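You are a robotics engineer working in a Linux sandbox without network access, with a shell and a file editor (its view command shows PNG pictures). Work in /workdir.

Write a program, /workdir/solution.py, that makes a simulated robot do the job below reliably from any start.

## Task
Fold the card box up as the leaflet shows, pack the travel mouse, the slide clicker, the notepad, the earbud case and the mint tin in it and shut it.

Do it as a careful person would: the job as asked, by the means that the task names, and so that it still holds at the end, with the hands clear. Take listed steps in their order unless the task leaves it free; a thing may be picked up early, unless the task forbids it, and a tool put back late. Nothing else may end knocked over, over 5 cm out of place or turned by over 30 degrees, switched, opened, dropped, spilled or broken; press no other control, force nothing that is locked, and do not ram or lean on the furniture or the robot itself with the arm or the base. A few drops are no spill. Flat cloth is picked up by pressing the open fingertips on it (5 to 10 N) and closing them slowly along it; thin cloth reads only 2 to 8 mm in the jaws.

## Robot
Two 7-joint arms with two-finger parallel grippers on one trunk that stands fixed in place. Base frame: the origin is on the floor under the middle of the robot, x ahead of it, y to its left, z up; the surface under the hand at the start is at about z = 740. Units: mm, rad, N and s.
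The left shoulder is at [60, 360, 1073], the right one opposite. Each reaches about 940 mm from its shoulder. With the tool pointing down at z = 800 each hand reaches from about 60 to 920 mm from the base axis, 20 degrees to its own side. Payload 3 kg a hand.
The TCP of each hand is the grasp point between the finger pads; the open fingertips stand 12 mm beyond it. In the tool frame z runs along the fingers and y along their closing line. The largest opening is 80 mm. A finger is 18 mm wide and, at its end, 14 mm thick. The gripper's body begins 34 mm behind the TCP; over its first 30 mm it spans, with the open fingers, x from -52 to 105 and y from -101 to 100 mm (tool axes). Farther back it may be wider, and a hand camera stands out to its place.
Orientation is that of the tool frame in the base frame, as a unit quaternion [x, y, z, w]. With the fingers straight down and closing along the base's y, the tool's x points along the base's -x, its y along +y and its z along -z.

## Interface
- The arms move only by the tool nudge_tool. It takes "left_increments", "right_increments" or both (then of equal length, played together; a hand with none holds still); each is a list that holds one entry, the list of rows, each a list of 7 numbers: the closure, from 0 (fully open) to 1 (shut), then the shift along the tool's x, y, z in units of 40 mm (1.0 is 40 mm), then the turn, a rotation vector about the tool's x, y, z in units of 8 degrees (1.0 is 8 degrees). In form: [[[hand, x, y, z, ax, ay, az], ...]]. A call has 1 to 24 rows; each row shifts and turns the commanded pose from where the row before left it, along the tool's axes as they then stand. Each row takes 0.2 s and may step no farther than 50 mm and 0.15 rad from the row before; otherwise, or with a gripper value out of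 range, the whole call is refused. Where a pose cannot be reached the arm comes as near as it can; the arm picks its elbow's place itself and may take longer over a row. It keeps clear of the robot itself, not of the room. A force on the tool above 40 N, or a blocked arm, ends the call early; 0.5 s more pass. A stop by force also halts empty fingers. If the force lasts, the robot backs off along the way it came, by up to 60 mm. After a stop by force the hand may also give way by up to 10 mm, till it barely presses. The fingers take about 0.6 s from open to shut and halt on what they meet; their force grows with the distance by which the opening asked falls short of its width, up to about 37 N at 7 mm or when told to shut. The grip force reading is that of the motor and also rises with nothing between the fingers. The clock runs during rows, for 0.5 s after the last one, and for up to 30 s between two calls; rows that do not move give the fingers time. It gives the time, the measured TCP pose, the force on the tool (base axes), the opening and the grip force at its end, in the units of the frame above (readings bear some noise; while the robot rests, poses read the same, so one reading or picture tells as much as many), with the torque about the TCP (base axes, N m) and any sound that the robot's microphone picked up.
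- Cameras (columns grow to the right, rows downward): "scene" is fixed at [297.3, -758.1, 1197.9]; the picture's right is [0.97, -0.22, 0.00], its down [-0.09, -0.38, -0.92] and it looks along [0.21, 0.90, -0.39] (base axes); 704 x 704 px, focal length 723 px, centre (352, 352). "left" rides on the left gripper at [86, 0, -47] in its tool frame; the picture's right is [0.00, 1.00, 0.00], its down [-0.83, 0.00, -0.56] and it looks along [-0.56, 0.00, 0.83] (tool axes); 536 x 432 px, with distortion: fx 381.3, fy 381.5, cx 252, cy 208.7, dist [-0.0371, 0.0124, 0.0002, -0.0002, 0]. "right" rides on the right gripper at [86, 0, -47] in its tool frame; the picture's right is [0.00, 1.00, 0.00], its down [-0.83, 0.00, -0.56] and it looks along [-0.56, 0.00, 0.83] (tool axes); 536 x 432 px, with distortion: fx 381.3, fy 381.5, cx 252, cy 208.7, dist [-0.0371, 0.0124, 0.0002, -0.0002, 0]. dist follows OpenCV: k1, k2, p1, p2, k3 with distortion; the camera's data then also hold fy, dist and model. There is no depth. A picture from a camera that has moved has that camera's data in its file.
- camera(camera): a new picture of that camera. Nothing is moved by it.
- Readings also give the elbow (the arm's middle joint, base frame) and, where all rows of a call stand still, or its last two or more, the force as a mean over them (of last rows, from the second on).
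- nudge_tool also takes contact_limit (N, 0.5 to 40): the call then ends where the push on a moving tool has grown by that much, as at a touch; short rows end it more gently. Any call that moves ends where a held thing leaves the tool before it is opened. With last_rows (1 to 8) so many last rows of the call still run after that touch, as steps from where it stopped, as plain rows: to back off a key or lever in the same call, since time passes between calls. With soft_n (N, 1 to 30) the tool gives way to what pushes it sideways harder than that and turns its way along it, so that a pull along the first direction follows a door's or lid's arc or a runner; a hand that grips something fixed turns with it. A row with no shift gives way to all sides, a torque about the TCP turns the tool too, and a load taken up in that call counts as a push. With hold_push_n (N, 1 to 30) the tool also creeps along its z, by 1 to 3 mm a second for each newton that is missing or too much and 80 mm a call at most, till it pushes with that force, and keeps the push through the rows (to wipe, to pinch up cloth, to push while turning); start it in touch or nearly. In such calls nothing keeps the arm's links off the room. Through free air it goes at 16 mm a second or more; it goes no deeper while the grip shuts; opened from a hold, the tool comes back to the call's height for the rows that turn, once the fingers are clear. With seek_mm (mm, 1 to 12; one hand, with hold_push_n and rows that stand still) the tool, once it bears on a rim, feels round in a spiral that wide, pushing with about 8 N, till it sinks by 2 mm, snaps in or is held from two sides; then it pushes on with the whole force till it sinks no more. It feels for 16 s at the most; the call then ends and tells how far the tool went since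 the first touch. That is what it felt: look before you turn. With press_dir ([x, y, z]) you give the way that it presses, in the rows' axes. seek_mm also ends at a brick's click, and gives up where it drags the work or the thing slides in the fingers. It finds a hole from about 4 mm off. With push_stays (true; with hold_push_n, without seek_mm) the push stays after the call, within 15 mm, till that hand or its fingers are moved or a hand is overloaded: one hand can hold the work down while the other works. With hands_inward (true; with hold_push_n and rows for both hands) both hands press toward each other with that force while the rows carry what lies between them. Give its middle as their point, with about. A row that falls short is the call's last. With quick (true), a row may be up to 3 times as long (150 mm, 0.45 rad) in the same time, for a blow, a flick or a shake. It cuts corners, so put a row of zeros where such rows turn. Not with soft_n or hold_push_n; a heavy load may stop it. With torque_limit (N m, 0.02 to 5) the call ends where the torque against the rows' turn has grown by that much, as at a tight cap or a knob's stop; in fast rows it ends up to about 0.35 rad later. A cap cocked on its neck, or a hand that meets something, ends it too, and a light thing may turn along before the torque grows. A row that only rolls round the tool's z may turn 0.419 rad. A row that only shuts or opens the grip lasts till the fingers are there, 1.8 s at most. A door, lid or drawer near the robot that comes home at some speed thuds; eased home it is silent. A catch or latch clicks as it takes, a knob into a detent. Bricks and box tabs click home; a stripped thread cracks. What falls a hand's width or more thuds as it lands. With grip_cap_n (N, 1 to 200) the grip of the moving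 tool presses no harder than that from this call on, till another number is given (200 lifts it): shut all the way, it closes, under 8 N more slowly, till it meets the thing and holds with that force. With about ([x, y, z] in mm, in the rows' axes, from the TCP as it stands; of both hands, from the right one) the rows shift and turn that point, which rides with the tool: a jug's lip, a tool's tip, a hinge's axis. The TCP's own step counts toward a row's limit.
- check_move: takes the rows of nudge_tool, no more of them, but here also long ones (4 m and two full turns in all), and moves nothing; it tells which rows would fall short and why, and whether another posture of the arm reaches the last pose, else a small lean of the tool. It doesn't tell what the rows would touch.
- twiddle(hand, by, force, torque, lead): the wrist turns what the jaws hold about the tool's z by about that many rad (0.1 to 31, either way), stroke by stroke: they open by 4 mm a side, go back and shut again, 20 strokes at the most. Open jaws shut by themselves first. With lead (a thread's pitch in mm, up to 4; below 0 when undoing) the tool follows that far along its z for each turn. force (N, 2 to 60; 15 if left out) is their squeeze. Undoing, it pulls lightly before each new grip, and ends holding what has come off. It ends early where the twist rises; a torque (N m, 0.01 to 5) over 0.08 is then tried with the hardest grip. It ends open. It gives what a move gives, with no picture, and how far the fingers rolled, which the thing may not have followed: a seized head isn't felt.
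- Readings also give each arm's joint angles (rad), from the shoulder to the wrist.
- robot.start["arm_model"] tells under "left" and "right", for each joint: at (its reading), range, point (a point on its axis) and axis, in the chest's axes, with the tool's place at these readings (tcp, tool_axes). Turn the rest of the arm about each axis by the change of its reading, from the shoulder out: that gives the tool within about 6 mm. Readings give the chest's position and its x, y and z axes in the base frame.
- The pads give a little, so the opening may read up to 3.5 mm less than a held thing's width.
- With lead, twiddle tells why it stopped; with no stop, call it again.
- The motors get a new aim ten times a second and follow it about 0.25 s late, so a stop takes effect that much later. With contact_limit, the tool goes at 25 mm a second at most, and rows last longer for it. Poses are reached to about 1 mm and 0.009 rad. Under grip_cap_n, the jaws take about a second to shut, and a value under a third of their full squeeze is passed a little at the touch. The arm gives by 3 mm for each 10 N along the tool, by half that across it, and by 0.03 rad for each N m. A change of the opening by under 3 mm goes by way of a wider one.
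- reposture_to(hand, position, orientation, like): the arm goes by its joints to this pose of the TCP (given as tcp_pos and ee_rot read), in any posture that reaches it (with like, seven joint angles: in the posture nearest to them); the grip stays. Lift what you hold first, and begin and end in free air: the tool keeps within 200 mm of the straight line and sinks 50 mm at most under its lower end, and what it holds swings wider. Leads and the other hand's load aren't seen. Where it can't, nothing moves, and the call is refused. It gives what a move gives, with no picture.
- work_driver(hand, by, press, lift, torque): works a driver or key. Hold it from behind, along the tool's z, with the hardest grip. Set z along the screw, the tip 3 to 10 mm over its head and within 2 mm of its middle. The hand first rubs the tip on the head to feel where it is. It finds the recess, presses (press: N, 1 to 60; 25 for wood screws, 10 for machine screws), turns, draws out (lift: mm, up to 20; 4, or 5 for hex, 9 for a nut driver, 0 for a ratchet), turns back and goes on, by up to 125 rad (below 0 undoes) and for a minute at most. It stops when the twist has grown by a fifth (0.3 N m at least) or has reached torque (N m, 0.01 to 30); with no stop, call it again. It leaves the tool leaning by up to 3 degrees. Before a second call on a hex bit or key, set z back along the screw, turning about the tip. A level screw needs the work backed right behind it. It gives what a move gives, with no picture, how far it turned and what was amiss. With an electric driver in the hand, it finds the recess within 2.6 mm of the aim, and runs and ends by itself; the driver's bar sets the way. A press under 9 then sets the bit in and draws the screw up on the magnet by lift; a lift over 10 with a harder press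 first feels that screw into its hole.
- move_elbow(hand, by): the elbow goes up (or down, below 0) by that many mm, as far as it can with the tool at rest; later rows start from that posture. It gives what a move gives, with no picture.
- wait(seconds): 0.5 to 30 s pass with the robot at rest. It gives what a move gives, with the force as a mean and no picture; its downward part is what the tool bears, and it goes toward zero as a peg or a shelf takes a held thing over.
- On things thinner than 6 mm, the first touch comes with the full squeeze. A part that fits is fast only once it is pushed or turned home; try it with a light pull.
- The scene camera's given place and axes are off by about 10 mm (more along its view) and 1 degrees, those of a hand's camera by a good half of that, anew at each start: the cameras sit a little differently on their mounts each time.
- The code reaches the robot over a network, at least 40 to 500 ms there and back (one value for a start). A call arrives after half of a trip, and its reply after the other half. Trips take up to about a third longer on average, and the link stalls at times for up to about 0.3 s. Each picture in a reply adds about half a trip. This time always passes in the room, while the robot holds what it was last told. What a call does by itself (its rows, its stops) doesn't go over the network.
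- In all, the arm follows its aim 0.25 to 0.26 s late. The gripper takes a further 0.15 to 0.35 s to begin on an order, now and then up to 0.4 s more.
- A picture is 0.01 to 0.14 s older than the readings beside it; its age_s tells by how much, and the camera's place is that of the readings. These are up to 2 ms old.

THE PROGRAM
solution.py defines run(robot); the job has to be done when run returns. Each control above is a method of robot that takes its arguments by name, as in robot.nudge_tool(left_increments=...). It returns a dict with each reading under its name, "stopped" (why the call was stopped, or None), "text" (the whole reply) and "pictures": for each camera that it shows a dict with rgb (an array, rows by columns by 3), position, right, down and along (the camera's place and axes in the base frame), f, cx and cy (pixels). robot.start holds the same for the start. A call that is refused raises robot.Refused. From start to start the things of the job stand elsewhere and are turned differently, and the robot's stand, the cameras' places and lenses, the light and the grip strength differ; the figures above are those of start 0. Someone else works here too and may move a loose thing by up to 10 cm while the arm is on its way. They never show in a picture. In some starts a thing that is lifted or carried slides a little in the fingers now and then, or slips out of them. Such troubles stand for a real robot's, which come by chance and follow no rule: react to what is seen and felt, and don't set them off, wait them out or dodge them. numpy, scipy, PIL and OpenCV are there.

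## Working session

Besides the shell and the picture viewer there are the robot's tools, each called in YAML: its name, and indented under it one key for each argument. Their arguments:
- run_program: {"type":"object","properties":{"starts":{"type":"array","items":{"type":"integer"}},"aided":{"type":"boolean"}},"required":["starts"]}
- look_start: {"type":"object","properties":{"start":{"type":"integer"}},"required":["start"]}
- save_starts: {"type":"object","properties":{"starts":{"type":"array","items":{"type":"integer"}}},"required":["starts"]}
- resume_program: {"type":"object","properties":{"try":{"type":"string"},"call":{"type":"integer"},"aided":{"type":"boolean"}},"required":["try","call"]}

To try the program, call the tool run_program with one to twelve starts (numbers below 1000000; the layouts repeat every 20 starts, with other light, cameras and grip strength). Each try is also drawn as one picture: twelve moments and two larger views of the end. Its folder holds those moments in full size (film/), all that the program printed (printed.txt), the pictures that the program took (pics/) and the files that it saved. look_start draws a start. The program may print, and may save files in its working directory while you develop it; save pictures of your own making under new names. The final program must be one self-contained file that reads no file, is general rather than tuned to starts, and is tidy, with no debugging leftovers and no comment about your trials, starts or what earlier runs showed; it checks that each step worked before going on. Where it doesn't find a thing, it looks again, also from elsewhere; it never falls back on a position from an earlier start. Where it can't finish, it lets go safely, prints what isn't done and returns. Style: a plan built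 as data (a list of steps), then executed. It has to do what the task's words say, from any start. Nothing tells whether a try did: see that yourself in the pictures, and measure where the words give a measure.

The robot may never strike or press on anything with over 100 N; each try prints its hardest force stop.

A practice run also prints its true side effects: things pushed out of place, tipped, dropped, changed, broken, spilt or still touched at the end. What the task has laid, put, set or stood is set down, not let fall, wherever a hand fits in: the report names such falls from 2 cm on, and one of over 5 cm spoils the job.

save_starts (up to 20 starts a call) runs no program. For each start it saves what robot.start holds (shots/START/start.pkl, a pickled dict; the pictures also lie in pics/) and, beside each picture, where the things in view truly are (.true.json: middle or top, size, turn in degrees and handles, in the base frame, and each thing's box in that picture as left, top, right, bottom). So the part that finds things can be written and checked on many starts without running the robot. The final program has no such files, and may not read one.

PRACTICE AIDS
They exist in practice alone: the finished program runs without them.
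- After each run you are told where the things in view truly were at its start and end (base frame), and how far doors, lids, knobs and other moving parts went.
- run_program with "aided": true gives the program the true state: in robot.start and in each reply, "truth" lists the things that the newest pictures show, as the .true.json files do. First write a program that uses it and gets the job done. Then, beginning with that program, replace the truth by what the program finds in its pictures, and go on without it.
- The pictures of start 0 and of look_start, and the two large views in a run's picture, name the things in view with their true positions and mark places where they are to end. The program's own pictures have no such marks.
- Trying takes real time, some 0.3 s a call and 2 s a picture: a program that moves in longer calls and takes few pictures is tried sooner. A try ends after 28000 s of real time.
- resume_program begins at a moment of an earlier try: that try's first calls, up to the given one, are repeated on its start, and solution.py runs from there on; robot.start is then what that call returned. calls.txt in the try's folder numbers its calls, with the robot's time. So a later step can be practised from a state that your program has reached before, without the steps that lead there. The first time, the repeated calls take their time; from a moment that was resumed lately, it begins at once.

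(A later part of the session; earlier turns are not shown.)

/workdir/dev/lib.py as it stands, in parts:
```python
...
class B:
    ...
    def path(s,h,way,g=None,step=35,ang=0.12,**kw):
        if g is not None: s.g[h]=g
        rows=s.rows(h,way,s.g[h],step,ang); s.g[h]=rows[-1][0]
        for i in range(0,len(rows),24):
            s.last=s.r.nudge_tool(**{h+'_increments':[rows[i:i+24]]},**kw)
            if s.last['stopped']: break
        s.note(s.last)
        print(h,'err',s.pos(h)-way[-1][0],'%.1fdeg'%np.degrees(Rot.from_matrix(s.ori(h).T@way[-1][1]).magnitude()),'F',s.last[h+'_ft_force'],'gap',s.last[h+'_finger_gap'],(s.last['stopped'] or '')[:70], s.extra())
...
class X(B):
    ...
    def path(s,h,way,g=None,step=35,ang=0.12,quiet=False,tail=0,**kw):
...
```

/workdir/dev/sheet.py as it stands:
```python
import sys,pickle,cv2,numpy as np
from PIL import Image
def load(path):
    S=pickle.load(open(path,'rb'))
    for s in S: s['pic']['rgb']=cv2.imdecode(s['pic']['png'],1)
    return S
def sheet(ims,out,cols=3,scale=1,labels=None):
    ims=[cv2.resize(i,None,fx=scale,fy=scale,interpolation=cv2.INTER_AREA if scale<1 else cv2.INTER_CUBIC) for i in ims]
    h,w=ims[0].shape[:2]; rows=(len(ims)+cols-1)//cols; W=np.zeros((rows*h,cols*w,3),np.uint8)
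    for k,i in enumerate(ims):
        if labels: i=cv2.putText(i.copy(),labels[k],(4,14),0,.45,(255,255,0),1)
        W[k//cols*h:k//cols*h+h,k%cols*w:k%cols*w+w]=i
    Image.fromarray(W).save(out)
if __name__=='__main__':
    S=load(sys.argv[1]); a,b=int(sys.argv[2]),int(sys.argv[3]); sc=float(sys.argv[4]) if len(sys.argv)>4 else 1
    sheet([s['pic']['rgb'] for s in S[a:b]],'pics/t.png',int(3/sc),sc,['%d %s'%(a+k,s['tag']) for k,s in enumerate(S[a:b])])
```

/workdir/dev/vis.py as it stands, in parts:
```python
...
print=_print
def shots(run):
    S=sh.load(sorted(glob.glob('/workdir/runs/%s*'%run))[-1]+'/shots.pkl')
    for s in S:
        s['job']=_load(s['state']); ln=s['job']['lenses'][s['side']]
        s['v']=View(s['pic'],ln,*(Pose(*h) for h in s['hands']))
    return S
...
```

```bash
cd /workdir && cat src/b_sight.py
```

```text
# ---------------------------------------------------------------- pictures

def ramp(value, low, high):
    return np.clip((value - low) / (high - low), 0, 1)


def resample(loop, spacing):
    """Points along a closed polygon, about `spacing` apart, with the unit vectors of their sides."""
    sides = np.roll(loop, -1, 0) - loop
    lengths = np.linalg.norm(sides, axis=1)
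    ends = np.cumsum(lengths)
    along = np.arange(spacing / 2, ends[-1], spacing)
    side = np.searchsorted(ends, along)
    direction = sides[side] / lengths[side, None]
    return loop[side] + direction * (along - ends[side] + lengths[side])[:, None], direction


class Lens:
    """What is learnt about a hand's camera: how it sits on its mount, and how it shows grey."""

    def __init__(self):
        self.mount = np.zeros(6)        # turn (degrees) and shift, in the camera's axes
        self.grey = None

    def learn_grey(self, rgb):
        pixels = cv2.blur(rgb, (5, 5))[::4, ::4].reshape(-1, 3)
        pixels = pixels[(pixels[:, 1] > np.median(pixels[:, 1])) & (pixels.max(1) < 245)]
        tints = np.log(pixels / pixels[:, 1:2])
        tint = vec(0.02, 0, -0.12)
        for radius in (0.2, 0.15, 0.12, 0.1, 0.08):
            near = np.linalg.norm(tints - tint, axis=1) < radius
            tint = np.median(tints[near], 0) if near.any() else tint
        self.grey = np.exp(tint).astype(np.float32)


class View:
    """A hand camera's picture, white-balanced, with the means to project into it."""

    def __init__(self, picture, lens, hand, other_hand):
        self.camera, self.lens = picture, lens
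        rgb = picture['rgb'].astype(np.float32) + 2
        if lens.grey is None:
            lens.learn_grey(rgb)
        self.sharp = cv2.GaussianBlur(rgb, (0, 0), 0.7) / lens.grey
        self.soft = np.log(cv2.GaussianBlur(rgb, (0, 0), 1.2) / lens.grey)
        self.maps = {}
        self.free = np.ones(rgb.shape[:2], np.float32)
        for side in (-1, 1):
            finger = [(x, side * (hand.gap / 2 + y), z) for x in (-11, 11)
                      for y, z in ((-2, 14), (17, 14), (-2, -30), (45, -30))]
            self.hide(Frame(hand.p, hand.R).point(finger))
        for low, high in hand_blocks(other_hand.gap):
            self.hide(Frame(other_hand.p, other_hand.R).point(list(product(*zip(low - 4, high + 4)))))

    def hide(self, corners):
        """Leave out the part of the picture that a body with these corners covers."""
        if self.frame().local(corners)[:, 2].min() > 5:
            cv2.fillConvexPoly(self.free, cv2.convexHull(self.project(corners).astype(np.int32)), 0)

    def frame(self, mount=None):
        mount = self.lens.mount if mount is None else mount
        axes = np.column_stack([self.camera[k] for k in ('right', 'down', 'along')])
        return Frame(self.camera['position'] + axes @ mount[3:], axes @ from_rotvec(np.radians(mount[:3])))

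    def project(self, points, mount=None):
        c = self.camera
        p = self.frame(mount).local(points)
        depth = np.maximum(p[..., 2], 5)
        x, y = p[..., 0] / depth, p[..., 1] / depth
        k1, k2, p1, p2, k3 = c.get('dist', np.zeros(5))
        r2 = np.minimum(x * x + y * y, 1.5)
        radial = 1 + r2 * (k1 + r2 * (k2 + r2 * k3))
        x, y = (x * radial + 2 * p1 * x * y + p2 * (r2 + 2 * x * x),
                y * radial + 2 * p2 * x * y + p1 * (r2 + 2 * y * y))
        return np.stack([c['cx'] + c['f'] * x, c['cy'] + c.get('fy', c['f']) * y], -1)

    def onto(self, points, height):
        """Where the rays through these points meet the level plane at `height`."""
        eye = self.frame().origin
        return eye + (points - eye) * ((height - eye[2]) / np.minimum(points[..., 2:] - eye[2], -1))

    @staticmethod
    def sample(image, uv):
        uv = np.asarray(uv, np.float32)
        values = cv2.remap(image, uv.reshape(-1, uv.shape[-2], 2), None, cv2.INTER_LINEAR)
        return values.reshape(uv.shape[:-1])

    def hue(self, name):
        """Two images for a colour: one with its sharp edges, one that steps by about 1 onto it."""
        if name not in self.maps:
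            r, g, b = cv2.split(self.sharp)
            red, light, blue = cv2.split(self.soft)
            red, blue = red - light, blue - light
            self.maps[name] = {
                'card': lambda: (r - b, ramp(red, 0.05, 0.11) * ramp(-blue, 0.08, 0.18) * ramp(blue - 2 * -red, -0.55, -0.4)),
                'blue': lambda: (b - r, ramp(blue - red, 0.15, 0.45)),
                'yellow': lambda: (g - b, ramp(-blue - 2 * red, 0.25, 0.55)),
                'green': lambda: (g - r, ramp(-red, 0.08, 0.25) * ramp(-blue, -0.25, -0.15)),
                'black': lambda: (-g, -light / 0.7 - ramp(np.hypot(red, blue), 0.25, 0.5)),
                'white': lambda: (b, (light + blue) / 0.3),
            }[name]()
        return self.maps[name]

    def plan(self, image, corner, cells, cell, height):
        """The image laid out on a level plane (rows along x), and which of its cells are seen."""
        x, y = np.meshgrid(*(corner[k] + cell * np.arange(cells[k]) for k in (0, 1)), indexing='ij')
        uv = self.project(np.dstack([x, y, np.full(x.shape, height)]))
        return self.sample(image, uv), self.sample(self.free, uv) > 0.99


# ---------------------------------------------------------------- shapes

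SPACING = 3.0                   # between the points of an outline
Fit = namedtuple('Fit', 'share length doubt')       # of the visible outline matched; errors of the state


class Shape:
    """A body of known form and colour. Its state is x, y, yaw, the height it rests at, and any fold angles."""

    def __init__(self, colour, state):
        self.colour, self.state = colour, np.array(state, float)

    @property
    def frame(self):
        return self.parts(self.state)[0]

    def parts(self, state):
        return [Frame(vec(state[0], state[1], state[3]), rot(UP, state[2]))]

    def faces(self, eye):
        """The polygons that make up the shape as seen from `eye`, one for each part, in that part's axes."""
        raise NotImplementedError

    def rim(self, view):
        """Points on the visible outline: their parts, places on them, pixels and outward normals."""
        frames, rows = self.parts(self.state), []
        body = np.zeros(view.free.shape, np.float32)
        for part, face in enumerate(self.faces(view.frame().origin)):
            local, direction = resample(face, SPACING)
            uv = view.project(frames[part].point(local))
            tangent = view.project(frames[part].point(local + 0.5 * direction)) - uv
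            normal = tangent[:, ::-1] * (1, -1) / (np.linalg.norm(tangent, axis=1)[:, None] + 1e-9)
            normal *= np.sign(cv2.contourArea(uv.astype(np.float32), oriented=True))
            cv2.fillPoly(body, [np.round(uv * 8).astype(np.int32)], 1, shift=3)
            rows.append((np.full(len(uv), part), local, uv, normal, np.linalg.norm(tangent, axis=1)))
        part, local, uv, normal, length = (np.concatenate(column) for column in zip(*rows))
        across = uv[:, None] + normal[:, None] * np.array([-4.0, 3, 6, 9])[:, None]
        keep = (view.sample(body, across)[:, 1:].max(1) < 0.1) & (view.sample(view.free, across).min(1) > 0.99) & (length > 0.1)
        return part[keep], local[keep], uv[keep], normal[keep]

    def match(self, view, reach):
        """Pair the outline with the nearest edges of the shape's colour, up to `reach` pixels off."""
        part, local, uv, normal = self.rim(view)
        if not len(uv):
            return part, local, uv, normal, np.zeros(0, bool)
        offsets = np.arange(-reach - 4.0, reach + 5)
        across = uv[:, None] + normal[:, None] * offsets[:, None]
        sharp, like = (view.sample(image, across) for image in view.hue(self.colour))
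        free = view.sample(view.free, across) > 0.99
        slope = sharp[:, 2:-4] - sharp[:, 4:-2]
        true_edge = (like[:, :-8] + like[:, 1:-7] - like[:, 7:-1] - like[:, 8:] > 0.9) & free[:, :-8] & free[:, 8:]
        true_edge &= (slope[:, 1:-1] >= slope[:, :-2]) & (slope[:, 1:-1] > slope[:, 2:])
        merit = slope[:, 1:-1] * true_edge * np.exp(-0.5 * (offsets[4:-4] / reach) ** 2)
        best, each = merit.argmax(1), np.arange(len(uv))
        before, peak, after = (slope[each, best + k] for k in range(3))
        fraction = np.clip(0.5 * (before - after) / np.minimum(before - 2 * peak + after, -1e-6), -1, 1)
        edge = uv + normal * (offsets[4:-4][best] + fraction)[:, None]
        return part, local, edge, normal, merit.max(1) > 0

    def place(self, state, part, local):
        frames = self.parts(state)
        axes, origins = np.array([f.axes for f in frames]), np.array([f.origin for f in frames])
        return np.einsum('nij,nj->ni', axes[part], local) + origins[part]

    def fit(self, views, spread, reaches=(16, 10, 6, 4, 3), calibrate=False):
        """Move the state, within its `spread`, till the outline lies on the edges in the views.

        With `calibrate` the cameras' mounts are fitted too.
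        """
        lenses = list({id(view.lens): view.lens for view in views}.values()) if calibrate else []
        size = len(self.state)
        prior = np.concatenate([self.state] + [np.zeros(6) for _ in lenses])
        spread = np.concatenate([spread] + [(0.7, 0.7, 0.7, 6, 6, 6) for _ in lenses])
        values = np.concatenate([self.state] + [lens.mount for lens in lenses])
        free = np.flatnonzero(spread)

        def misfit(values):
            mounts = {id(lens): values[size + 6 * k:size + 6 * k + 6] for k, lens in enumerate(lenses)}
            return np.concatenate([
                ((view.project(self.place(values[:size], part[ok], local[ok]), mounts.get(id(view.lens))) - edge[ok]) * normal[ok]).sum(1)
                for view, (part, local, edge, normal, ok) in zip(views, matches)])

        for reach in reaches:
            matches = [self.match(view, reach) for view in views]
            error = misfit(values)
            slopes = np.column_stack([(misfit(values + 0.05 * np.eye(len(values))[k]) - error) / 0.05 for k in free])
            change = np.zeros(len(free))
            for scale in (1.0, 0.5, 0.3, 0.25):
                weight = 0.25 / (1 + ((error + slopes @ change) / max(1.0, scale * reach)) ** 2) ** 2
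                normal_matrix = (slopes.T * weight) @ slopes + np.diag(spread[free] ** -2.0)
                change = np.linalg.solve(normal_matrix, (prior - values)[free] / spread[free] ** 2 - (slopes.T * weight) @ error)
            values[free] += change
            self.state = values[:size].copy()
            for k, lens in enumerate(lenses):
                lens.mount = values[size + 6 * k:size + 6 * k + 6].copy()
        doubt = np.zeros(len(values))
        doubt[free] = np.sqrt(np.diag(np.linalg.inv(normal_matrix)))
        matched = (np.abs(misfit(values)) < max(reaches[-1] - 1.5, 2.5)).sum()
        return Fit(matched / max(sum(len(match[0]) for match in matches), 1), matched * SPACING, doubt[:size])

    def search(self, view, radius, turns, cell, count=1):
        """The states near the present one that best cover patches of the shape's colour, each with its merit."""
        present, height, found = self.state.copy(), self.state[3], []
        half = int(self.size / cell) + 8
        wide = int(radius / cell)
        like, seen = view.plan(view.hue(self.colour)[1], present[:2] - (wide + half) * cell, [2 * (wide + half) + 1] * 2, cell, height)
        if self.colour in ('black', 'white'):
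            like = like - np.median(like[seen]) if seen.any() else like
        else:
            like = cv2.morphologyEx(like, cv2.MORPH_CLOSE, np.ones((15, 15))) if self.colour == 'green' else like
        like = ((np.clip(like, 0, 1) * 2 - 1) * seen).astype(np.float32)
        for turn in turns:
            self.state[2] = present[2] + turn
            body = np.zeros((2 * half + 1,) * 2, np.float32)
            for frame, face in zip(self.parts(self.state), self.faces(view.frame().origin)):
                cells = (view.onto(frame.point(face), height)[:, :2] - present[:2]) / cell + half
                cv2.fillPoly(body, [np.round(cells[:, ::-1] * 8).astype(np.int32)], 1, shift=3)
            ring = cv2.dilate(body, np.ones((9, 9))) - body
            found.append(cv2.matchTemplate(like, body / body.sum() - ring / ring.sum(), cv2.TM_CCORR))
        self.state = present
        found, states = np.array(found), []
        for _ in range(count):
            k, i, j = np.unravel_index(found.argmax(), found.shape)
            move = np.r_[(i - wide) * cell, (j - wide) * cell, turns[k], np.zeros(len(present) - 3)]
            states.append((found[k, i, j], present + move))
            found[:, max(i - 8, 0):i + 9, max(j - 8, 0):j + 9] = -np.inf
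        return states


class Solid(Shape):
    """A block whose corners are rounded with three radii."""

    def __init__(self, colour, extent, radii, table):
        super().__init__(colour, [0, 0, 0, table])
        self.extent, self.radii = extent, radii = np.array(extent, float), np.array(radii, float)
        rays = np.array([(cosd(a) * cosd(e), sind(a) * cosd(e), sind(e))
                         for a in np.arange(7.5, 360, 15) for e in (-80, -50, -25, -5, 5, 25, 50, 80)])
        self.points = np.sign(rays) * (extent / 2 - radii) + rays * radii + UP * extent[2] / 2
        self.size = 1.5 * np.linalg.norm(self.points, axis=1).max()
        self.turns = np.zeros(1) if np.all(2 * radii[:2] == extent[0]) else np.arange(0.0, 180, 12)

    def faces(self, eye):
        eye = self.frame.local(eye)
        flat = (self.points - eye)[:, :2] / np.maximum(eye[2] - self.points[:, 2:], 1)
        return [self.points[cv2.convexHull(flat.astype(np.float32), returnPoints=False)[:, 0]]]

    def settle(self, view):
        """Fit the thing to a view; returns the share of its whole outline that was matched."""
        close = np.linalg.norm(view.frame().origin - self.frame.origin) < 220       # a millimetre is several pixels
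        fit = self.fit([view], np.array([20, 20, 20 * self.turns.any(), 0]), (16, 12, 9, 7, 7) if close else (14, 10, 7, 5, 4))
        face = self.faces(view.frame().origin)[0]
        return fit.length / np.linalg.norm(face - np.roll(face, 1, 0), axis=1).sum()

    def spot(self, views, centres, radius, allowed=lambda place: True):
        """Look for the thing round the centres and move it to where it fits best; returns how well."""
        best, best_state = 0.0, self.state
        for view in views:
            found = []
            for centre in centres:
                self.state = np.array([*centre[:2], 0, best_state[3]])
                found += self.search(view, radius, self.turns, 3.0, 3 + radius // 50)
            found = [(merit, state) for merit, state in found if allowed(state[:2])]
            for _, self.state in sorted(found, key=lambda pair: -pair[0])[:6]:
                share = self.settle(view)
                if share > best:
                    best, best_state = share, self.state
        self.state = best_state
        return best


# ---------------------------------------------------------------- the blank

Panel = namedtuple('Panel', 'parent crease out length outline')


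def mirrored(half):
    return half + [(-x, y) for x, y in half[::-1]]


def blank_panels():
    """The blank as it lies flat: each panel's parent, a point of its crease, its direction, length and outline."""
    panels = {
        'floor': Panel(None, None, None, None, mirrored([(96.5, -81.5), (96.5, 81.3)])),
        'front wall': Panel('floor', vec(0, -81.5), -EY, 49.9, mirrored([(98, -131.4), (98, -81.5)])),
        'wall top': Panel('front wall', vec(0, -131.4), -EY, 6.0, mirrored([(93.7, -137.4), (94, -131.4)])),
        'inner wall': Panel('wall top', vec(0, -137.4), -EY, 48.1, mirrored(
            [(35.4, -184.3), (37.4, -187.3), (68.4, -187.3), (71, -184.3), (90.8, -184.3), (93.6, -137.4)])),
        'back wall': Panel('floor', vec(0, 81.3), EY, 49.2, mirrored([(96, 81.3), (96, 130.5)])),
        'lid': Panel('back wall', vec(0, 130.5), EY, 152.5, mirrored([(92.7, 130.5), (92.7, 284)])),
        'lid flap': Panel('lid', vec(0, 283), EY, 40.0, mirrored([(87.2, 283.7), (75.3, 324.6)])),
    }
    for name, s in (('near', -1), ('far', 1)):
        for part, parent, crease, out, length, outline in (
                ('side', 'floor', (96.5, 0), s * EX, 48.5, [(96.5, -79.8), (145.2, -79.8), (145.2, 79.8), (96.5, 79.8)]),
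                ('front ear', name + ' side', (96.5, -79.8), -EY, 58.0,
                 [(99.5, -79.8), (99.5, -138.1), (133.3, -138.1), (143.3, -118.1), (143.3, -79.8)]),
                ('back ear', name + ' side', (96.5, 79.8), EY, 55.0,
                 [(99.5, 79.8), (99.5, 134.7), (133.3, 134.7), (143.3, 115), (143.3, 79.8)]),
                ('wing', 'lid', (92.5, 215), s * EX, 40.5,
                 [(92.5, 136.7), (100.3, 138.5), (108.6, 144.2), (116.2, 152.6), (124.9, 166.2), (132.7, 182.4),
                  (132.8, 261.1), (92.5, 277)])):
            panels[f'{name} {part}'] = Panel(parent, vec(s * crease[0], crease[1]), out, length,
                                             [(s * x, y) for x, y in outline])
    return panels


PANELS = blank_panels()
FOLD = {name: k + 3 for k, name in enumerate(PANELS) if k}


class Box(Shape):
    """The card box at any stage of folding."""

    size = 360.0

    def __init__(self, x, y, table):
        super().__init__('card', [x, y, 0, table] + [0] * len(FOLD))

    def __getitem__(self, panel):
        return self.state[FOLD[panel]]

    def __setitem__(self, panel, angle):
        self.state[FOLD[panel]] = angle

    def parts(self, state):
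        frames = {'floor': super().parts(state)[0]}
        for name, k in FOLD.items():
            panel = PANELS[name]
            axis = vec(panel.out[1], -panel.out[0])
            frames[name] = frames[panel.parent].tipped(axis, panel.crease + UP * CARD / 2, state[k])
        return list(frames.values())

    def faces(self, eye):
        """A lying panel is outlined by its near face; a standing one, whose cut edge shows, by its far face."""
        return [np.array([(x, y, CARD * ((frame.local(eye)[2] > CARD / 2) == (abs(frame.axes[2, 2]) > 0.75)))
                          for x, y in panel.outline])
                for frame, panel in zip(self.parts(self.state), PANELS.values())]

    def ear_angle(self, view, name):
        """The angle at which an ear's top edge lies on a speckled line, as the cut flutes show."""
        green = view.sharp[..., 1]
        speckle = cv2.GaussianBlur(np.abs(np.log(green / cv2.medianBlur(green, 5))), (0, 0), 1.0)
        top = np.c_[np.linspace(*PANELS[name].outline[-2:], 32)[:24], np.full(24, CARD / 2)]
        state, merits = self.state.copy(), {}
        for angle in range(-20, 130, 2):
            state[FOLD[name]] = angle
            frame = self.parts(state)[list(PANELS).index(name)]
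            merits[angle] = np.median(view.sample(speckle, view.project(frame.point(top))))
        return max(merits, key=merits.get)

    def lid_angle(self, view):
        """The angle of a lid that is nearly shut, with every other fold taken as square."""
        shut, fits = Box(0, 0, 0), []
        spread = np.r_[5, 5, 2, 0, [25 * (name == 'lid') for name in FOLD]]
        for angle in (74, 82, 90):
            shut.state = np.r_[self.state[:4], [angle if name == 'lid' else 90 for name in FOLD]]
            fits.append((shut.fit([view], spread).share, shut['lid']))
        return max(fits)[1]


# ---------------------------------------------------------------- the table

LEAFLET = vec(193, 420, 265)     # its depth, width and height as it leans
MAP_CORNER, MAP_CELLS, MAP_CELL = np.array([120.0, -600.0]), (470, 680), 2.0


def along_lines(steps, slope):
    """Shear a map so that its lines x = x0 + slope * y become rows."""
    shifts = np.round(slope * (MAP_CORNER[1] / MAP_CELL + np.arange(steps.shape[1]))).astype(int)
    return np.take_along_axis(steps, np.clip(np.arange(len(steps))[:, None] + shifts, 0, len(steps) - 1), 0)


def table_maps(view, table):
    """Maps of the table's plane: brightness against the table's own, likeness to card, and what is seen."""
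    light, seen = view.plan(view.soft[..., 2], MAP_CORNER, MAP_CELLS, MAP_CELL, table)
    red, _ = view.plan(view.soft[..., 0], MAP_CORNER, MAP_CELLS, MAP_CELL, table)
    card, _ = view.plan(view.hue('card')[1], MAP_CORNER, MAP_CELLS, MAP_CELL, table)
    grey = seen & (np.abs(red - light) < 0.1) & (light > np.log(45))
    level = np.median(light[grey]) if grey.any() else 0.0
    return light - level, card, cv2.erode(seen.astype(np.uint8), np.ones((13, 1))) > 0


def ahead(image, cells):
    """The map as it is some cells farther from the robot, averaged over four cells."""
    return np.roll(cv2.blur(image, (1, 4)), -cells, 0)


def find_table_edge(views, table):
    """A point and the direction (degrees from y) of the edge where the dark floor gives way to the table."""
    steps = 0
    for view in views:
        light, _, seen = table_maps(view, table)
        top = ramp(light, -0.65, -0.3)
        steps = np.maximum(steps, np.maximum(ahead(top, 3) - ahead(top, -1) - ahead(top, -12), 0) * seen)
    merit, x, slope = max((rows.max(), rows.argmax(), slope) for slope in np.arange(-0.1, 0.101, 0.005)
                          for rows in [along_lines(steps, slope).sum(1)])
    if merit * MAP_CELL < 150:
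        raise Hitch("the table's edge was not found")
    return Frame(vec(MAP_CORNER[0] + (x + 0.5) * MAP_CELL, 0, table), rot(UP, -np.degrees(np.arctan(slope))))


def find_leaflet(views, table, beyond):
    """The middle and the axes of the foot of the leaflet: a bright edge with a shadow before it."""
    total, count = 0, 0
    for view in views:
        light, card, seen = table_maps(view, table)
        step = np.clip(ahead(light, 4) - ahead(light, -2), 0, 0.4) * ramp(ahead(light, 4), -0.15, 0.05)
        seen &= ahead(card, -3) < 0.3
        total, count = total + (step - 0.12) * seen, count + seen
    steps = (total / np.maximum(count, 1)).astype(np.float32)
    steps[:int((beyond - MAP_CORNER[0]) / MAP_CELL)] = 0
    found = []
    for slope in np.arange(-0.3, 0.301, 0.01):
        cells = int(LEAFLET[1] / MAP_CELL / np.hypot(1, slope))
        sums = cv2.boxFilter(along_lines(steps, slope), -1, (cells, 1), normalize=False, borderType=cv2.BORDER_CONSTANT)
        i, j = np.unravel_index(sums.argmax(), sums.shape)
        x, y = MAP_CORNER + MAP_CELL * np.array([i, j])
        found.append((sums.max() * MAP_CELL, x + slope * y, y, slope))
    merit, x, y, slope = max(found)
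    if merit < 15:
        raise Hitch('the leaflet was not found')
    return Frame(vec(x, y, table), rot(UP, -np.degrees(np.arctan(slope))))
```

```bash
cd /workdir && cat dev/tail.py dev/vis.py dev/build.py dev/spot_test.py; cat dev/h.sh; ls runs/082_start46 runs/082_start46/film
```

```text
# ======== DEV
import pickle, base64, time, traceback
np.set_printoptions(precision=1, suppress=True, linewidth=220)
_print=print
def print(*a,**k):
    with open('dev.txt','a') as f: _print(*a,file=f,**k)
TN={n:'card box '+n.replace('near','left').replace('far','right').replace('wing','lid wing') for n in FOLD}
AB={n:''.join(w[0] for w in n.split()).replace('fw','FW' if n=='front wall' else 'fw') for n in FOLD}
def _dump(o):
    if isinstance(o,(Lens,Frame,Shape)): return ('@',type(o).__name__,_dump(o.__dict__))
    if isinstance(o,dict): return {k:_dump(v) for k,v in o.items()}
    if type(o) is list: return [_dump(v) for v in o]
    return o
def _load(o):
    if type(o) is tuple and len(o)==3 and isinstance(o[0],str) and o[0]=='@':
        x=object.__new__(globals()[o[1]]); x.__dict__.update(_load(o[2])); return x
    if isinstance(o,dict): return {k:_load(v) for k,v in o.items()}
    if type(o) is list: return [_load(v) for v in o]
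    return o
class D: A={}; T={}; n=CFG.get('call',0); shots=[]; states={}; step=-1; job=None; line=''; k=0; fits=[]; hit=[]
def _note(r):
    for t in r.get('truth') or []: D.T[t['name']]=t
def _state(job): return pickle.loads(pickle.dumps(dict(job=_dump({k:v for k,v in job.__dict__.items() if k not in ('rig','left','right','blank_views')}),aims=[tuple(a.aim) for a in (job.left,job.right)],call=D.n,T=dict(D.T))))
def angles(changed=False):
    A={n:D.T[t]['now'] for n,t in TN.items() if t in D.T}; old=D.A; D.A={n:a if abs(a-old.get(n,0))>1.5 else old.get(n,0) for n,a in A.items()}
    return ' '.join('%s%.0f'%(AB[n],a) for n,a in A.items() if abs(a-old.get(n,0)*changed)>1.5)
def where(): 
    f=[x for x in traceback.extract_stack() if x.name not in ('_call','call','play','go','shift','grip','where','travel','press','_fit','fit_box')]
    return '%s:%d'%(f[-1].name,f[-1].lineno)
def tr(tag=''):
    job=D.job; b=D.T.get('card box'); F=job.box.frame; f=lambda v:','.join('%.0f'%x for x in v)
    if D.step>=22 and b:
        w,l,lf=(D.T[TN[n]]['now'] for n in ('back wall','lid','lid flap')); u=lambda a:np.array([cosd(a),sind(a)])
        c=np.array([81.3,1.5])+49.2*u(w)+152.5*u(w+l); tag+=' s%.0f crease(%s) tip(%s)'%(180-w-l,f(c),f(c+41*u(w+l+lf)))
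    print('    .',D.n,tag,*(['box',f([*F.local(np.array(b['centre'])),b['yaw']-job.box.state[2],b['tilt']])] if b else []),angles(True),*['%s(%s F%s g%.0f)'%(a.side[0].upper(),f(F.local(a.pos)),f(F.axes.T@a.force),a.gap) for a in (job.left,job.right) if a.pos[2]<job.table+200])
_call0=Rig.call
def _call(s,control,**k):
    D.n+=1
    try: r=_call0(s,control,**k)
    except Hitch as e: print('   !',D.n,where(),str(e)[:150]); raise
    _note(r); t=r['text']
    if control!='camera': open('log.txt','a').write('%d %d %.0f %s %s | %s | %s\n'%(D.step,D.n,s.last['t'],control[:6],where(),*(' '.join([str(a.pos.round().tolist()),str(a.reading('joint angles').round(1).tolist()),'F'+str(a.force.round().tolist()),'g%.1f'%a.gap]).replace('.0,',',').replace('.0]',']').replace(', ',',') for a in (s.left,s.right))))
    x=re.findall(r'out of reach.*?(\(row.*)',t)+re.findall('heard: .*',t)
    if (r['stopped'] and not ('contact_limit' in k and 'changed by' in r['stopped'])) or x: print('   !',D.n,where(),(r['stopped'] or '')[11:75],*[y[:90] for y in x])
    if D.step in CFG.get('trace',()) and control=='nudge_tool' and min(a.pos[2] for a in (s.left,s.right) if a.side+'_increments' in k)<D.job.table+CFG.get('below',110): tr(where())
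    if D.n==CFG.get('fault'): raise Hitch('injected')
    return r
Rig.call=_call
_view0=Job.view
def _view(s,arm):
    v=_view0(s,arm); pic=dict(v.camera); pic['png']=cv2.imencode('.png',pic.pop('rgb'))[1]
    D.shots.append(dict(tag='%d/%d %s'%(D.step,D.n,arm.side[0]),side=arm.side,pic=pic,hands=[(a.pos,a.ori,a.gap) for a in (arm,s.other(arm))],truth=dict(D.T),state=_state(s)['job'])); return v
Job.view=_view
_sfit0=Shape.fit
def _sfit(s,*a,**k):
    f=_sfit0(s,*a,**k)
    if isinstance(s,Box): D.fit=f; D.fits.append(f.share)
    return f
Shape.fit=_sfit
_fit0=Job.fit_box
def _fit(s,view,panel=None):
    before=s.box.state.copy(); D.fits=[]; ok=_fit0(s,view,panel); b=D.T.get('card box'); st=s.box.state; sh=[f for f in D.fits]
    err=st[:3]-[*b['centre'][:2],b['yaw']] if b else np.zeros(3); n=panel
    print('  see#%d'%(len(D.shots)-1),'' if ok else 'FAILED',*['%.2f'%x for x in sh],'moved',(st[:3]-before[:3]).round().astype(int),*(['ERR',err] if np.abs(err).max()>2 else []),*(['%s=%.0f'%(AB[n],s.box[n]),'(%.0f)'%D.T[TN[n]]['now'] if TN[n] in D.T else ''] if n else []),'|',angles(True)); return ok
Job.fit_box=_fit
_st0=see_thing
def see_thing(job,name,view):
    s=job.things[name]; b=s.state.copy(); ok=_st0(job,name,view); t=D.T.get(name); inb=job.is_in_box(s.frame.origin)
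    if not ok or name not in job.packed or t and np.abs(s.state[:2]-t['centre'][:2]).max()>3:
        print('  thing#%d'%(len(D.shots)-1),name,'' if ok else 'FAILED','%.2f'%D.share,'moved',(s.state-b)[:3],*(['err',s.state[:2]-t['centre'][:2],'tilt',t['tilt'],'z',t['centre'][2]] if t else []),*(['in box',job.box.frame.local(s.frame.origin)[:2]] if inb else []))
    return ok
_se0=Solid.settle
def _se(s,*a,**k): D.share=_se0(s,*a,**k); return D.share
Solid.settle=_se
_dc0=draw_clear
def draw_clear(job,name):
    b=job.things[name].state.copy(); _dc0(job,name); print('  drawn clear',name,(job.things[name].state-b)[:2])
_at0=attempt
class Done(BaseException): pass
def attempt(job,step):
    k=PLAN.index(step); D.step=k
    if not job.hitches: D.states[k]=_state(job)
    if k>CFG.get('last',99): raise Done
    print(k,step.title,'call',D.n,'t=%.0f'%job.rig.last['t'],*(['box',job.box.state[:3].round().astype(int)] if job.box else []))
    try: _at0(job,step)
    except Hitch as e:
        D.hit.append(k); print('HITCH',D.n,[(f.name,f.lineno) for f in traceback.extract_tb(e.__traceback__)][2:5]); job.box and tr()
        if not CFG.get('retry',1): print(e); raise Done
        raise
    except Exception: _print('BUG',traceback.format_exc()[-700:]); raise Done
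    if k==0: print('  table %.1f edge %.1f'%(job.table,job.edge.origin[0]),job.edge.axes[1,0].round(3),'leaf',job.leaflet.origin[:2],'rolls',len(job.rolls),'fit %.2f'%D.fit.share,'things err',max([np.abs(s.state[:2]-D.T[n]['centre'][:2]).max().round(1) for n,s in job.things.items() if n in D.T]+[0]))
def run(robot):
    job=D.job=Job(robot); _note(robot.start); t0=time.time()
    if CFG.get('moments'):
        m=min(CFG['moments'],key=lambda m:abs(m['t']-robot.start['t'])); CFG.update({**m,'first':CFG.get('first',m['first'])}); D.n=m['call']
        if 'more' in CFG: CFG['last']=CFG['first']+CFG['more']
        st=pickle.loads(base64.b64decode(CFG['state'])); job.__dict__.update(_load(st['job'])); D.T={**st['T'],**D.T}
        job.left.aim,job.right.aim=(Pose(*a) for a in st['aims'])
    try:
        if 'extra' in globals(): extra(job)
        else:
            undone=execute(job,CFG.get('first',0)); clear_hands(job); print('UNDONE',[s.title for s in undone[:1]]); D.line='UNDONE %s'%[s.title for s in undone[:1]]
    except Done: pass
    except Exception: _print(traceback.format_exc()[-700:])
    print('end t=%.0f real %.0f table %.1f'%(job.rig.last['t'],time.time()-t0,job.table),angles())
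    _print(D.line,'step',D.step,'hitches',D.hit)
    pickle.dump(D.shots,open('shots.pkl','wb')); pickle.dump(D.states,open('states.pkl','wb'))
import sys,glob,time,pickle; sys.path.insert(0,'/workdir/dev')
import sheet as sh
exec(''.join(open(f).read() for f in sorted(glob.glob('/workdir/src/*.py'))))
CFG={}; exec(open('/workdir/dev/tail.py').read().split('class D:')[0])
print=_print
def shots(run):
    S=sh.load(sorted(glob.glob('/workdir/runs/%s*'%run))[-1]+'/shots.pkl')
    for s in S:
        s['job']=_load(s['state']); ln=s['job']['lenses'][s['side']]
        s['v']=View(s['pic'],ln,*(Pose(*h) for h in s['hands']))
    return S
def true_box(s):
    T=s['truth']; b=Box(*T['card box']['centre'][:2],740); b.state[2]=T['card box']['yaw']
    for n,t in TN.items():
        if t in T: b[n]=T[t]['now']
    return b
def draw(v,shapes,reach=3,gain=1.3):
    im=np.clip(v.camera['rgb']*gain*(0.6+0.4*v.free[...,None]),0,255).astype(np.uint8)
    for s in shapes:
        _,_,uv,_=s.rim(v); _,_,e,n,ok=s.match(v,reach)
        for p,q,k,m in zip(uv,e,ok,n):
            cv2.circle(im,tuple(int(round(a)) for a in p),0,(0,255,0) if k and abs((p-q)@m)<2 else (255,0,0),-1)
    return im
"""build.py [final] [from=RUN:STEP,RUN:STEP] [last=N] [trace=1,2] [retry=1] [extra=file]"""
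import sys,glob,pickle,base64,re,os
src=''.join(open(f).read() for f in sorted(glob.glob('/workdir/src/*.py')))
a=dict(x.split('=') if '=' in x else (x,1) for x in sys.argv[1:]); cfg={}
if 'final' not in a:
    if 'from' in a:
        cfg['moments']=[]
        for item in a['from'].split(','):
            r,k=item.split(':'); d='/workdir/runs/'+r
            if not os.path.isdir(d): d=sorted(glob.glob(d+'*'))[-1]
            st=pickle.load(open(d+'/states.pkl','rb'))[int(k)]
            t=float(re.search(r'^%s .* call %d t=(\d+)'%(k,st['call']),open(d+'/dev.txt').read(),re.M).group(1))
            cfg['moments'].append(dict(state=base64.b64encode(pickle.dumps(st)).decode(),first=int(k),call=st['call'],t=t)); print('resume',d.split('/')[-1],'call',st['call'],'t',t)
    for k in ('last','retry','below','first','more','fault'):
        if k in a: cfg[k]=int(a[k])
    for k in ('trace','skip'):
        if k in a: cfg[k]=[int(x) for x in a[k].split(',')]
    src+='\nCFG=%r\n'%cfg+open('/workdir/dev/tail.py').read()
    if 'extra' in a: src+=open(a['extra']).read()
compile(src,'solution.py','exec'); open('/workdir/solution.py','w').write(src)
import sys; sys.path.insert(0,'dev')
from vis import *
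import pickle
from vis import _load
np.set_printoptions(precision=1,suppress=True,linewidth=200)
def mkjob(run,k):
    st=pickle.load(open(glob.glob('runs/%s/states.pkl'%run)[0],'rb'))[k]
    class R: start={'%s_%s'%(s,n):v for s,a in zip(('left','right'),st['aims']) for n,v in (('tcp_pos',a[0]),('ee_rot',Rotation.from_matrix(a[1]).as_quat()),('finger_gap',80))}
    job=Job(R); job.__dict__.update(_load(st['job'])); return job
if __name__=='__main__':
  for run in ('070_start2','070_start12','070_start19'):
    for k in range(17,22):
        job=mkjob(run,k); name,place,heading,*push=PLAN[k].arguments; push=push[0] if push else (0,0)
        solid=job.things[name]; room,grasp=best_grasp(job.right,surroundings(job,name),solid,solid.frame); hold=solid.frame.local_pose(grasp)
        pose=best_spot(job,name,hold,place,heading,push); lp=job.box.frame.local_pose(pose); pts=surroundings(job,name)
        turned=pose.R@hold.R.T; c=job.box.frame.local(pose.p-turned@hold.p)
        print(run,name,'grasp room %.1f'%room,'hold',hold.p[:2],'tcp',lp.p[:2],'cam',lp.R[:2,0],'centre',c[:2],'hand %.1f'%hand_room(job.right,pts,pose),'thing %.1f'%thing_room(pts,solid,Frame(pose.p-turned@hold.p,turned)))
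#!/bin/bash
# h.sh RUN STEP [N]: the dev lines of one step
awk -v k="$2" '/^[0-9]+ /{on=($1==k)} on' runs/$1/dev.txt | sed 's/the force on the tool passed its limit/F/; s/(the readings are.*//' | head -${3:-14} | cut -c1-${4:-175}
runs/082_start46:
calls.txt
dev.txt
film
film.png
log.txt
pics
printed.txt
shots.pkl
solution.py
states.pkl

runs/082_start46/film:
00_0s.png
01_75s.png
02_132s.png
03_263s.png
04_410s.png
05_699s.png
06_865s.png
07_1186s.png
08_1466s.png
09_2004s.png
10_2340s.png
11_2633s.png
```

```bash
cd /workdir && dev/h.sh 082_start46 17 40 200; cat runs/082_start46/printed.txt | head -20; awk '$1==17' runs/082_start46/log.txt | head -40 | cut -c1-60,120-230
```

```text
17 pack the travel mouse call 437 t=944 box [401 138   0]
  thing#50 travel mouse  1.00 moved [-2.6 -0.3 -0.4] err [-2.8  0.1] tilt 0 z 754.0
   ! 451 carry_low:1554 row 20 (right hand): the held thing left the tool; the commanded
HITCH 452 [('pack', 1605), ('check_grip', 1529)]
    . 452  box -0,-1,1,0,0  R(-33,-17,84 F0,0,-0 g10)
pack the travel mouse: the travel mouse is not in the jaws
  see#51  0.92 moved [ 0 -1  0] | 
17 pack the travel mouse call 460 t=987 box [401 136   0]
  thing#60 travel mouse FAILED 0.00 moved [0. 0. 0.] err [  2.7 -10.2] tilt 42 z 780.0 in box [  1.6 -50.5]
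  thing#72 travel mouse FAILED 0.00 moved [0. 0. 0.] err [  2.8 -10.9] tilt 42 z 780.0 in box [  1.7 -51.2]
  thing#84 travel mouse FAILED 0.14 moved [0. 0. 0.] err [  3.3 -10.7] tilt 42 z 780.0 in box [  2.2 -51. ]
  thing#96 travel mouse FAILED 0.40 moved [0. 0. 0.] err [  3.4 -10.7] tilt 42 z 780.0 in box [  2.3 -51. ]
  thing#108 travel mouse FAILED 0.20 moved [0. 0. 0.] err [  3.6 -10.4] tilt 42 z 780.0 in box [  2.5 -50.7]
  thing#120 travel mouse FAILED 0.22 moved [0. 0. 0.] err [  3.5 -10.4] tilt 42 z 780.0 in box [  2.4 -50.8]
HITCH 648 [('pack', 1600), ('pick_up', 1513)]
    . 648  box -0,-0,1,0,0 
pack the travel mouse: the travel mouse was not within the grasp
  see#132  0.92 moved [0 0 0] | 
17 pack the travel mouse call 652 t=1257 box [401 136   0]
  thing#144 travel mouse FAILED 0.00 moved [0. 0. 0.] err [  3.4 -10.4] tilt 42 z 780.0 in box [  2.4 -50.3]
  thing#156 travel mouse FAILED 0.35 moved [0. 0. 0.] err [  3.3 -10.6] tilt 42 z 780.0 in box [  2.3 -50.5]
  thing#168 travel mouse FAILED 0.15 moved [0. 0. 0.] err [  2.7 -10.8] tilt 42 z 780.0 in box [  1.7 -50.7]
  thing#180 travel mouse FAILED 0.22 moved [0. 0. 0.] err [  3.5 -10.5] tilt 42 z 780.0 in box [  2.5 -50.4]
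  thing#192 travel mouse FAILED 0.00 moved [0. 0. 0.] err [  3.3 -10.5] tilt 42 z 780.0 in box [  2.3 -50.4]
  thing#204 travel mouse FAILED 0.23 moved [0. 0. 0.] err [  3.4 -10.6] tilt 42 z 780.0 in box [  2.4 -50.5]
HITCH 841 [('pack', 1600), ('pick_up', 1513)]
    . 841  box -0,0,1,0,0 
pack the travel mouse: the travel mouse was not within the grasp
  see#216  0.92 moved [0 0 0] | 
17 pack the travel mouse call 845 t=1526 box [401 136   0]
  thing#228 travel mouse FAILED 0.34 moved [0. 0. 0.] err [  3.3 -10.3] tilt 42 z 780.0 in box [  2.1 -50.2]
  thing#240 travel mouse FAILED 0.23 moved [0. 0. 0.] err [  3.2 -10.7] tilt 42 z 780.0 in box [  2.  -50.5]
  thing#252 travel mouse FAILED 0.21 moved [0. 0. 0.] err [  3.2 -10.7] tilt 42 z 780.0 in box [  1.9 -50.6]
  thing#264 travel mouse FAILED 0.00 moved [0. 0. 0.] err [  3.5 -10.6] tilt 42 z 780.0 in box [  2.2 -50.5]
  thing#276 travel mouse FAILED 0.00 moved [0. 0. 0.] err [  3.5 -10.6] tilt 42 z 780.0 in box [  2.3 -50.4]
  thing#288 travel mouse FAILED 0.00 moved [0. 0. 0.] err [  3.3 -10.7] tilt 42 z 780.0 in box [  2.  -50.6]
HITCH 1034 [('pack', 1600), ('pick_up', 1513)]
    . 1034  box -0,0,1,0,0 
pack the travel mouse: the travel mouse was not within the grasp
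  see#300  0.93 moved [ 0 -1  0] | 
UNDONE ['pack the travel mouse'] step 17 hitches [17, 17, 17, 17, 17, 17, 17]
17 438 947 nudge_ park:756 | [420,518,1011] [0.2,-0.5,-0.6,20.6,0.1,2.8,0.1,0.9,0.2] F[0,0,-0] g79.8
17 439 949 repost reposture:268 | [420,519,1010] [-0.4,-0.4,.6,0.1,2.8,0.1,0.9,0.2] F[-1,-0,0] g79.8
17 440 951 nudge_ view_from:768 | [420,520,1010] [-0.4,-0.4,0.4,0.2,1.6,0.1,1.7,0.3] F[1,0,-0] g79.8
17 442 953 nudge_ view_from:768 | [420,520,1010] [-0.4,-0.4,.2,0.3,1.9,0.2,1.6,0.4] F[0,1,-1] g79.8
17 443 954 repost reposture:268 | [420,520,1010] [-0.4,-0.4,,0.5,1.9,0.2,1.6,0.5] F[-0,1,1] g79.8
17 445 957 nudge_ pick_up:1507 | [420,520,1010] [-0.4,-0.4,0.3,2.4,-0.2,0.5,0.4] F[0,-0,-0] g73.9
17 447 959 nudge_ pick_up:1516 | [420,520,1010] [-0.4,-0.4,00.3,2.3,-0.3,0.4,0.5] F[1,0,1] g73.9
17 448 961 nudge_ pick_up:1517 | [420,520,1010] [-0.4,-0.4,0,0.2,2.3,-0.4,0.3,0.6] F[-0,0,0] g73.9
17 449 963 nudge_ pick_up:1519 | [420,520,1010] [-0.4,-0.4,00.2,2.3,-0.4,0.3,0.6] F[0,-1,1] g53.3
17 450 965 nudge_ pick_up:1521 | [420,520,1010] [-0.4,-0.4,03,2.4,-0.3,0.4,0.5] F[0,-1,-1] g53.3
17 451 970 nudge_ carry_low:1554 | [420,520,1010] [-0.4,-0.40.6,2.2,-0.6,0.6,-0.2] F[0,-0,0] g35.5
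17 452 970 nudge_ carry_low:1554 | [420,519,1010] [-0.4,-0.46,0.6,2.1,-0.6,0.6,-0.2] F[0,0,-0] g10.2
17 453 973 nudge_ clear_hands:1671 | [420,520,1010] [-0.4,-04,0.6,0.6,2.1,-0.6,0.6,-0.1] F[-1,0,0] g0.0
17 454 975 nudge_ clear_hands:1673 | [420,520,1010] [-0.4,-0,0.6,0.6,2.1,-0.6,0.6,-0.1] F[1,-0,3] g30.0
17 455 977 nudge_ clear_hands:1677 | [420,520,1010] [-0.4,-00.5,0.7,2.1,-0.5,0.7,-0.2] F[0,1,0] g30.0
17 456 980 nudge_ park:756 | [420,520,1010] [-0.4,-0.4,0,2.66,0.5,2.7,0.3,1,0] F[0,0,0] g79.9
17 457 982 repost reposture:268 | [420,520,1010] [-0.4,-0.4,-0.6,0,2.7,0,0.9,0.3] F[0,-0,0] g79.9
17 458 985 nudge_ view_from:768 | [427,199,1027] [-0.1,-0.1,,-0.6,0,2.7,0,0.9,0.3] F[0,-1,-0] g79.9
17 459 987 repost reposture:268 | [428,199,1027] [0.6,-0.1,-,-0.6,0,2.7,0,0.9,0.3] F[-0,0,0] g79.9
17 461 990 nudge_ park:756 | [420,521,1010] [0.2,-0.5,-0.6,20.6,0,2.7,0,0.9,0.3] F[0,0,-0] g79.9
17 462 992 repost reposture:268 | [420,521,1010] [-0.4,-0.4,.6,0,2.7,0,0.9,0.3] F[1,-0,-0] g79.9
17 463 994 nudge_ view_from:768 | [420,520,1010] [-0.4,-0.4,0.3,1.6,0.3,1.5,0.8] F[0,-0,-1] g79.9
17 464 996 repost reposture:268 | [420,521,1010] [-0.4,-0.4,,0.5,1.6,0.2,1.5,0.8] F[-1,-0,1] g79.9
17 466 997 nudge_ view_from:768 | [420,520,1010] [-0.4,-0.4,4,0.5,1.6,0.3,1.4,1] F[1,0,0] g79.9
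17 467 998 repost reposture:268 | [420,521,1010] [-0.4,-0.4,,0.4,1.6,0.3,1.4,0.9] F[-1,0,0] g79.9
17 469 1000 nudge_ view_from:768 | [420,521,1010] [-0.4,-0.4,0.3,1.6,0.3,1.5,0.7] F[-0,1,1] g79.9
17 470 1002 repost reposture:268 | [420,521,1010] [-0.4,-0.40.4,1.6,0.2,1.5,0.8] F[-1,0,-0] g79.9
17 472 1004 nudge_ view_from:768 | [420,521,1010] [-0.4,-0.47,0.5,1.3,0.2,1.5,1.1] F[0,-0,0] g79.9
17 473 1005 repost reposture:268 | [420,521,1010] [-0.4,-0.47,0.5,1.3,0.2,1.5,1.1] F[0,-1,1] g79.9
17 475 1008 nudge_ view_from:768 | [420,521,1010] [-0.4,-0.40.2,0.3,1.9,0.2,1.6,0.4] F[-0,-0,1] g79.9
17 476 1010 repost reposture:268 | [420,521,1010] [-0.4,-0.4.5,1.9,0.2,1.6,0.5] F[1,-1,0] g79.9
17 478 1013 nudge_ view_from:768 | [420,521,1010] [-0.4,-0.45,0.6,1.6,0.1,1.5,0.8] F[-0,0,-0] g79.9
17 479 1015 repost reposture:268 | [420,521,1010] [-0.4,-0.4,0.6,1.6,0.1,1.5,0.8] F[-1,-0,-0] g79.9
17 481 1018 nudge_ view_from:768 | [420,521,1010] [-0.4,-0.4,0.4,1.9,0.1,1.7,0.4] F[0,1,-0] g79.9
17 482 1020 repost reposture:268 | [420,521,1010] [-0.4,-0.40.2,0.5,1.9,0.1,1.7,0.4] F[-0,0,0] g79.9
17 484 1022 nudge_ view_from:768 | [420,520,1010] [-0.4,-0.45,0.5,1.5,-0.1,1.5,0.5] F[1,-0,0] g79.9
17 485 1023 repost reposture:268 | [420,521,1010] [-0.4,-0.4.4,0.1,1.5,0.1,1.5,0.4] F[0,0,-1] g79.9
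17 487 1028 nudge_ pick_up:1507 | [420,521,1010] [-0.4,-0.4,.4,2.1,-0.3,0.6,-0.6] F[-0,-1,-1] g73.4
17 489 1033 nudge_ view_from:768 | [420,521,1010] [-0.4,-0.44,0.3,1.6,0.3,1.6,0.7] F[-0,-0,0] g79.6
17 490 1035 repost reposture:268 | [420,520,1010] [-0.4,-0.45,0.6,1.6,0.2,1.6,0.8] F[0,0,-0] g79.6
```

```bash
cd /workdir && cat > /tmp/v46.py <<'EOF'
import sys; sys.path.insert(0,'dev')
from vis import *
S=shots('082_start46')
print(len(S),[ (i,s['tag']) for i,s in enumerate(S)][48:62])
ims=[np.clip(S[i]['v'].camera['rgb']*1.3,0,255).astype(np.uint8) for i in (52,53,54,55)]
sh.sheet(ims,'pics/v46.png',2,1.0,[S[i]['tag'] for i in (52,53,54,55)])
for i in (52,53,54): print(S[i]['truth']['travel mouse'])
EOF
python3 /tmp/v46.py
```

```text
bash:  8532 Killed                     python3 /tmp/v46.py
```

```bash
cd /workdir && cat dev/sheet.py && python3 - <<'EOF'
import re
s=open('dev/vis.py').read()
s=s.replace("""def shots(run):
    S=sh.load(sorted(glob.glob('/workdir/runs/%s*'%run))[-1]+'/shots.pkl')
    for s in S:
""","""def shots(run,only=None):
    S=pickle.load(open(sorted(glob.glob('/workdir/runs/%s*'%run))[-1]+'/shots.pkl','rb'))
    for i,s in enumerate(S):
        if only is not None and i not in only: continue
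        s['pic']['rgb']=cv2.imdecode(s['pic']['png'],1)
""")
open('dev/vis.py','w').write(s)
EOF
cat > /tmp/v46.py <<'EOF'
import sys; sys.path.insert(0,'dev')
from vis import *
k=(51,52,59,60)
S=shots('082_start46',k)
ims=[np.clip(S[i]['v'].camera['rgb']*1.3,0,255).astype(np.uint8) for i in k]
sh.sheet(ims,'pics/v46.png',2,1.0,[S[i]['tag'] for i in k])
for i in (52,): print(S[i]['truth']['travel mouse'])
EOF
python3 /tmp/v46.py
```

```text
import sys,pickle,cv2,numpy as np
from PIL import Image
def load(path):
    S=pickle.load(open(path,'rb'))
    for s in S: s['pic']['rgb']=cv2.imdecode(s['pic']['png'],1)
    return S
def sheet(ims,out,cols=3,scale=1,labels=None):
    ims=[cv2.resize(i,None,fx=scale,fy=scale,interpolation=cv2.INTER_AREA if scale<1 else cv2.INTER_CUBIC) for i in ims]
    h,w=ims[0].shape[:2]; rows=(len(ims)+cols-1)//cols; W=np.zeros((rows*h,cols*w,3),np.uint8)
    for k,i in enumerate(ims):
        if labels: i=cv2.putText(i.copy(),labels[k],(4,14),0,.45,(255,255,0),1)
        W[k//cols*h:k//cols*h+h,k%cols*w:k%cols*w+w]=i
    Image.fromarray(W).save(out)
if __name__=='__main__':
    S=load(sys.argv[1]); a,b=int(sys.argv[2]),int(sys.argv[3]); sc=float(sys.argv[4]) if len(sys.argv)>4 else 1
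    sheet([s['pic']['rgb'] for s in S[a:b]],'pics/t.png',int(3/sc),sc,['%d %s'%(a+k,s['tag']) for k,s in enumerate(S[a:b])])
{'name': 'travel mouse', 'centre': [400.0, 96.0, 780.0], 'size': [54.0, 89.0, 28.0], 'yaw': -178.0, 'tilt': 42, 'foot_top_z': [739.0, 821.0]}
```

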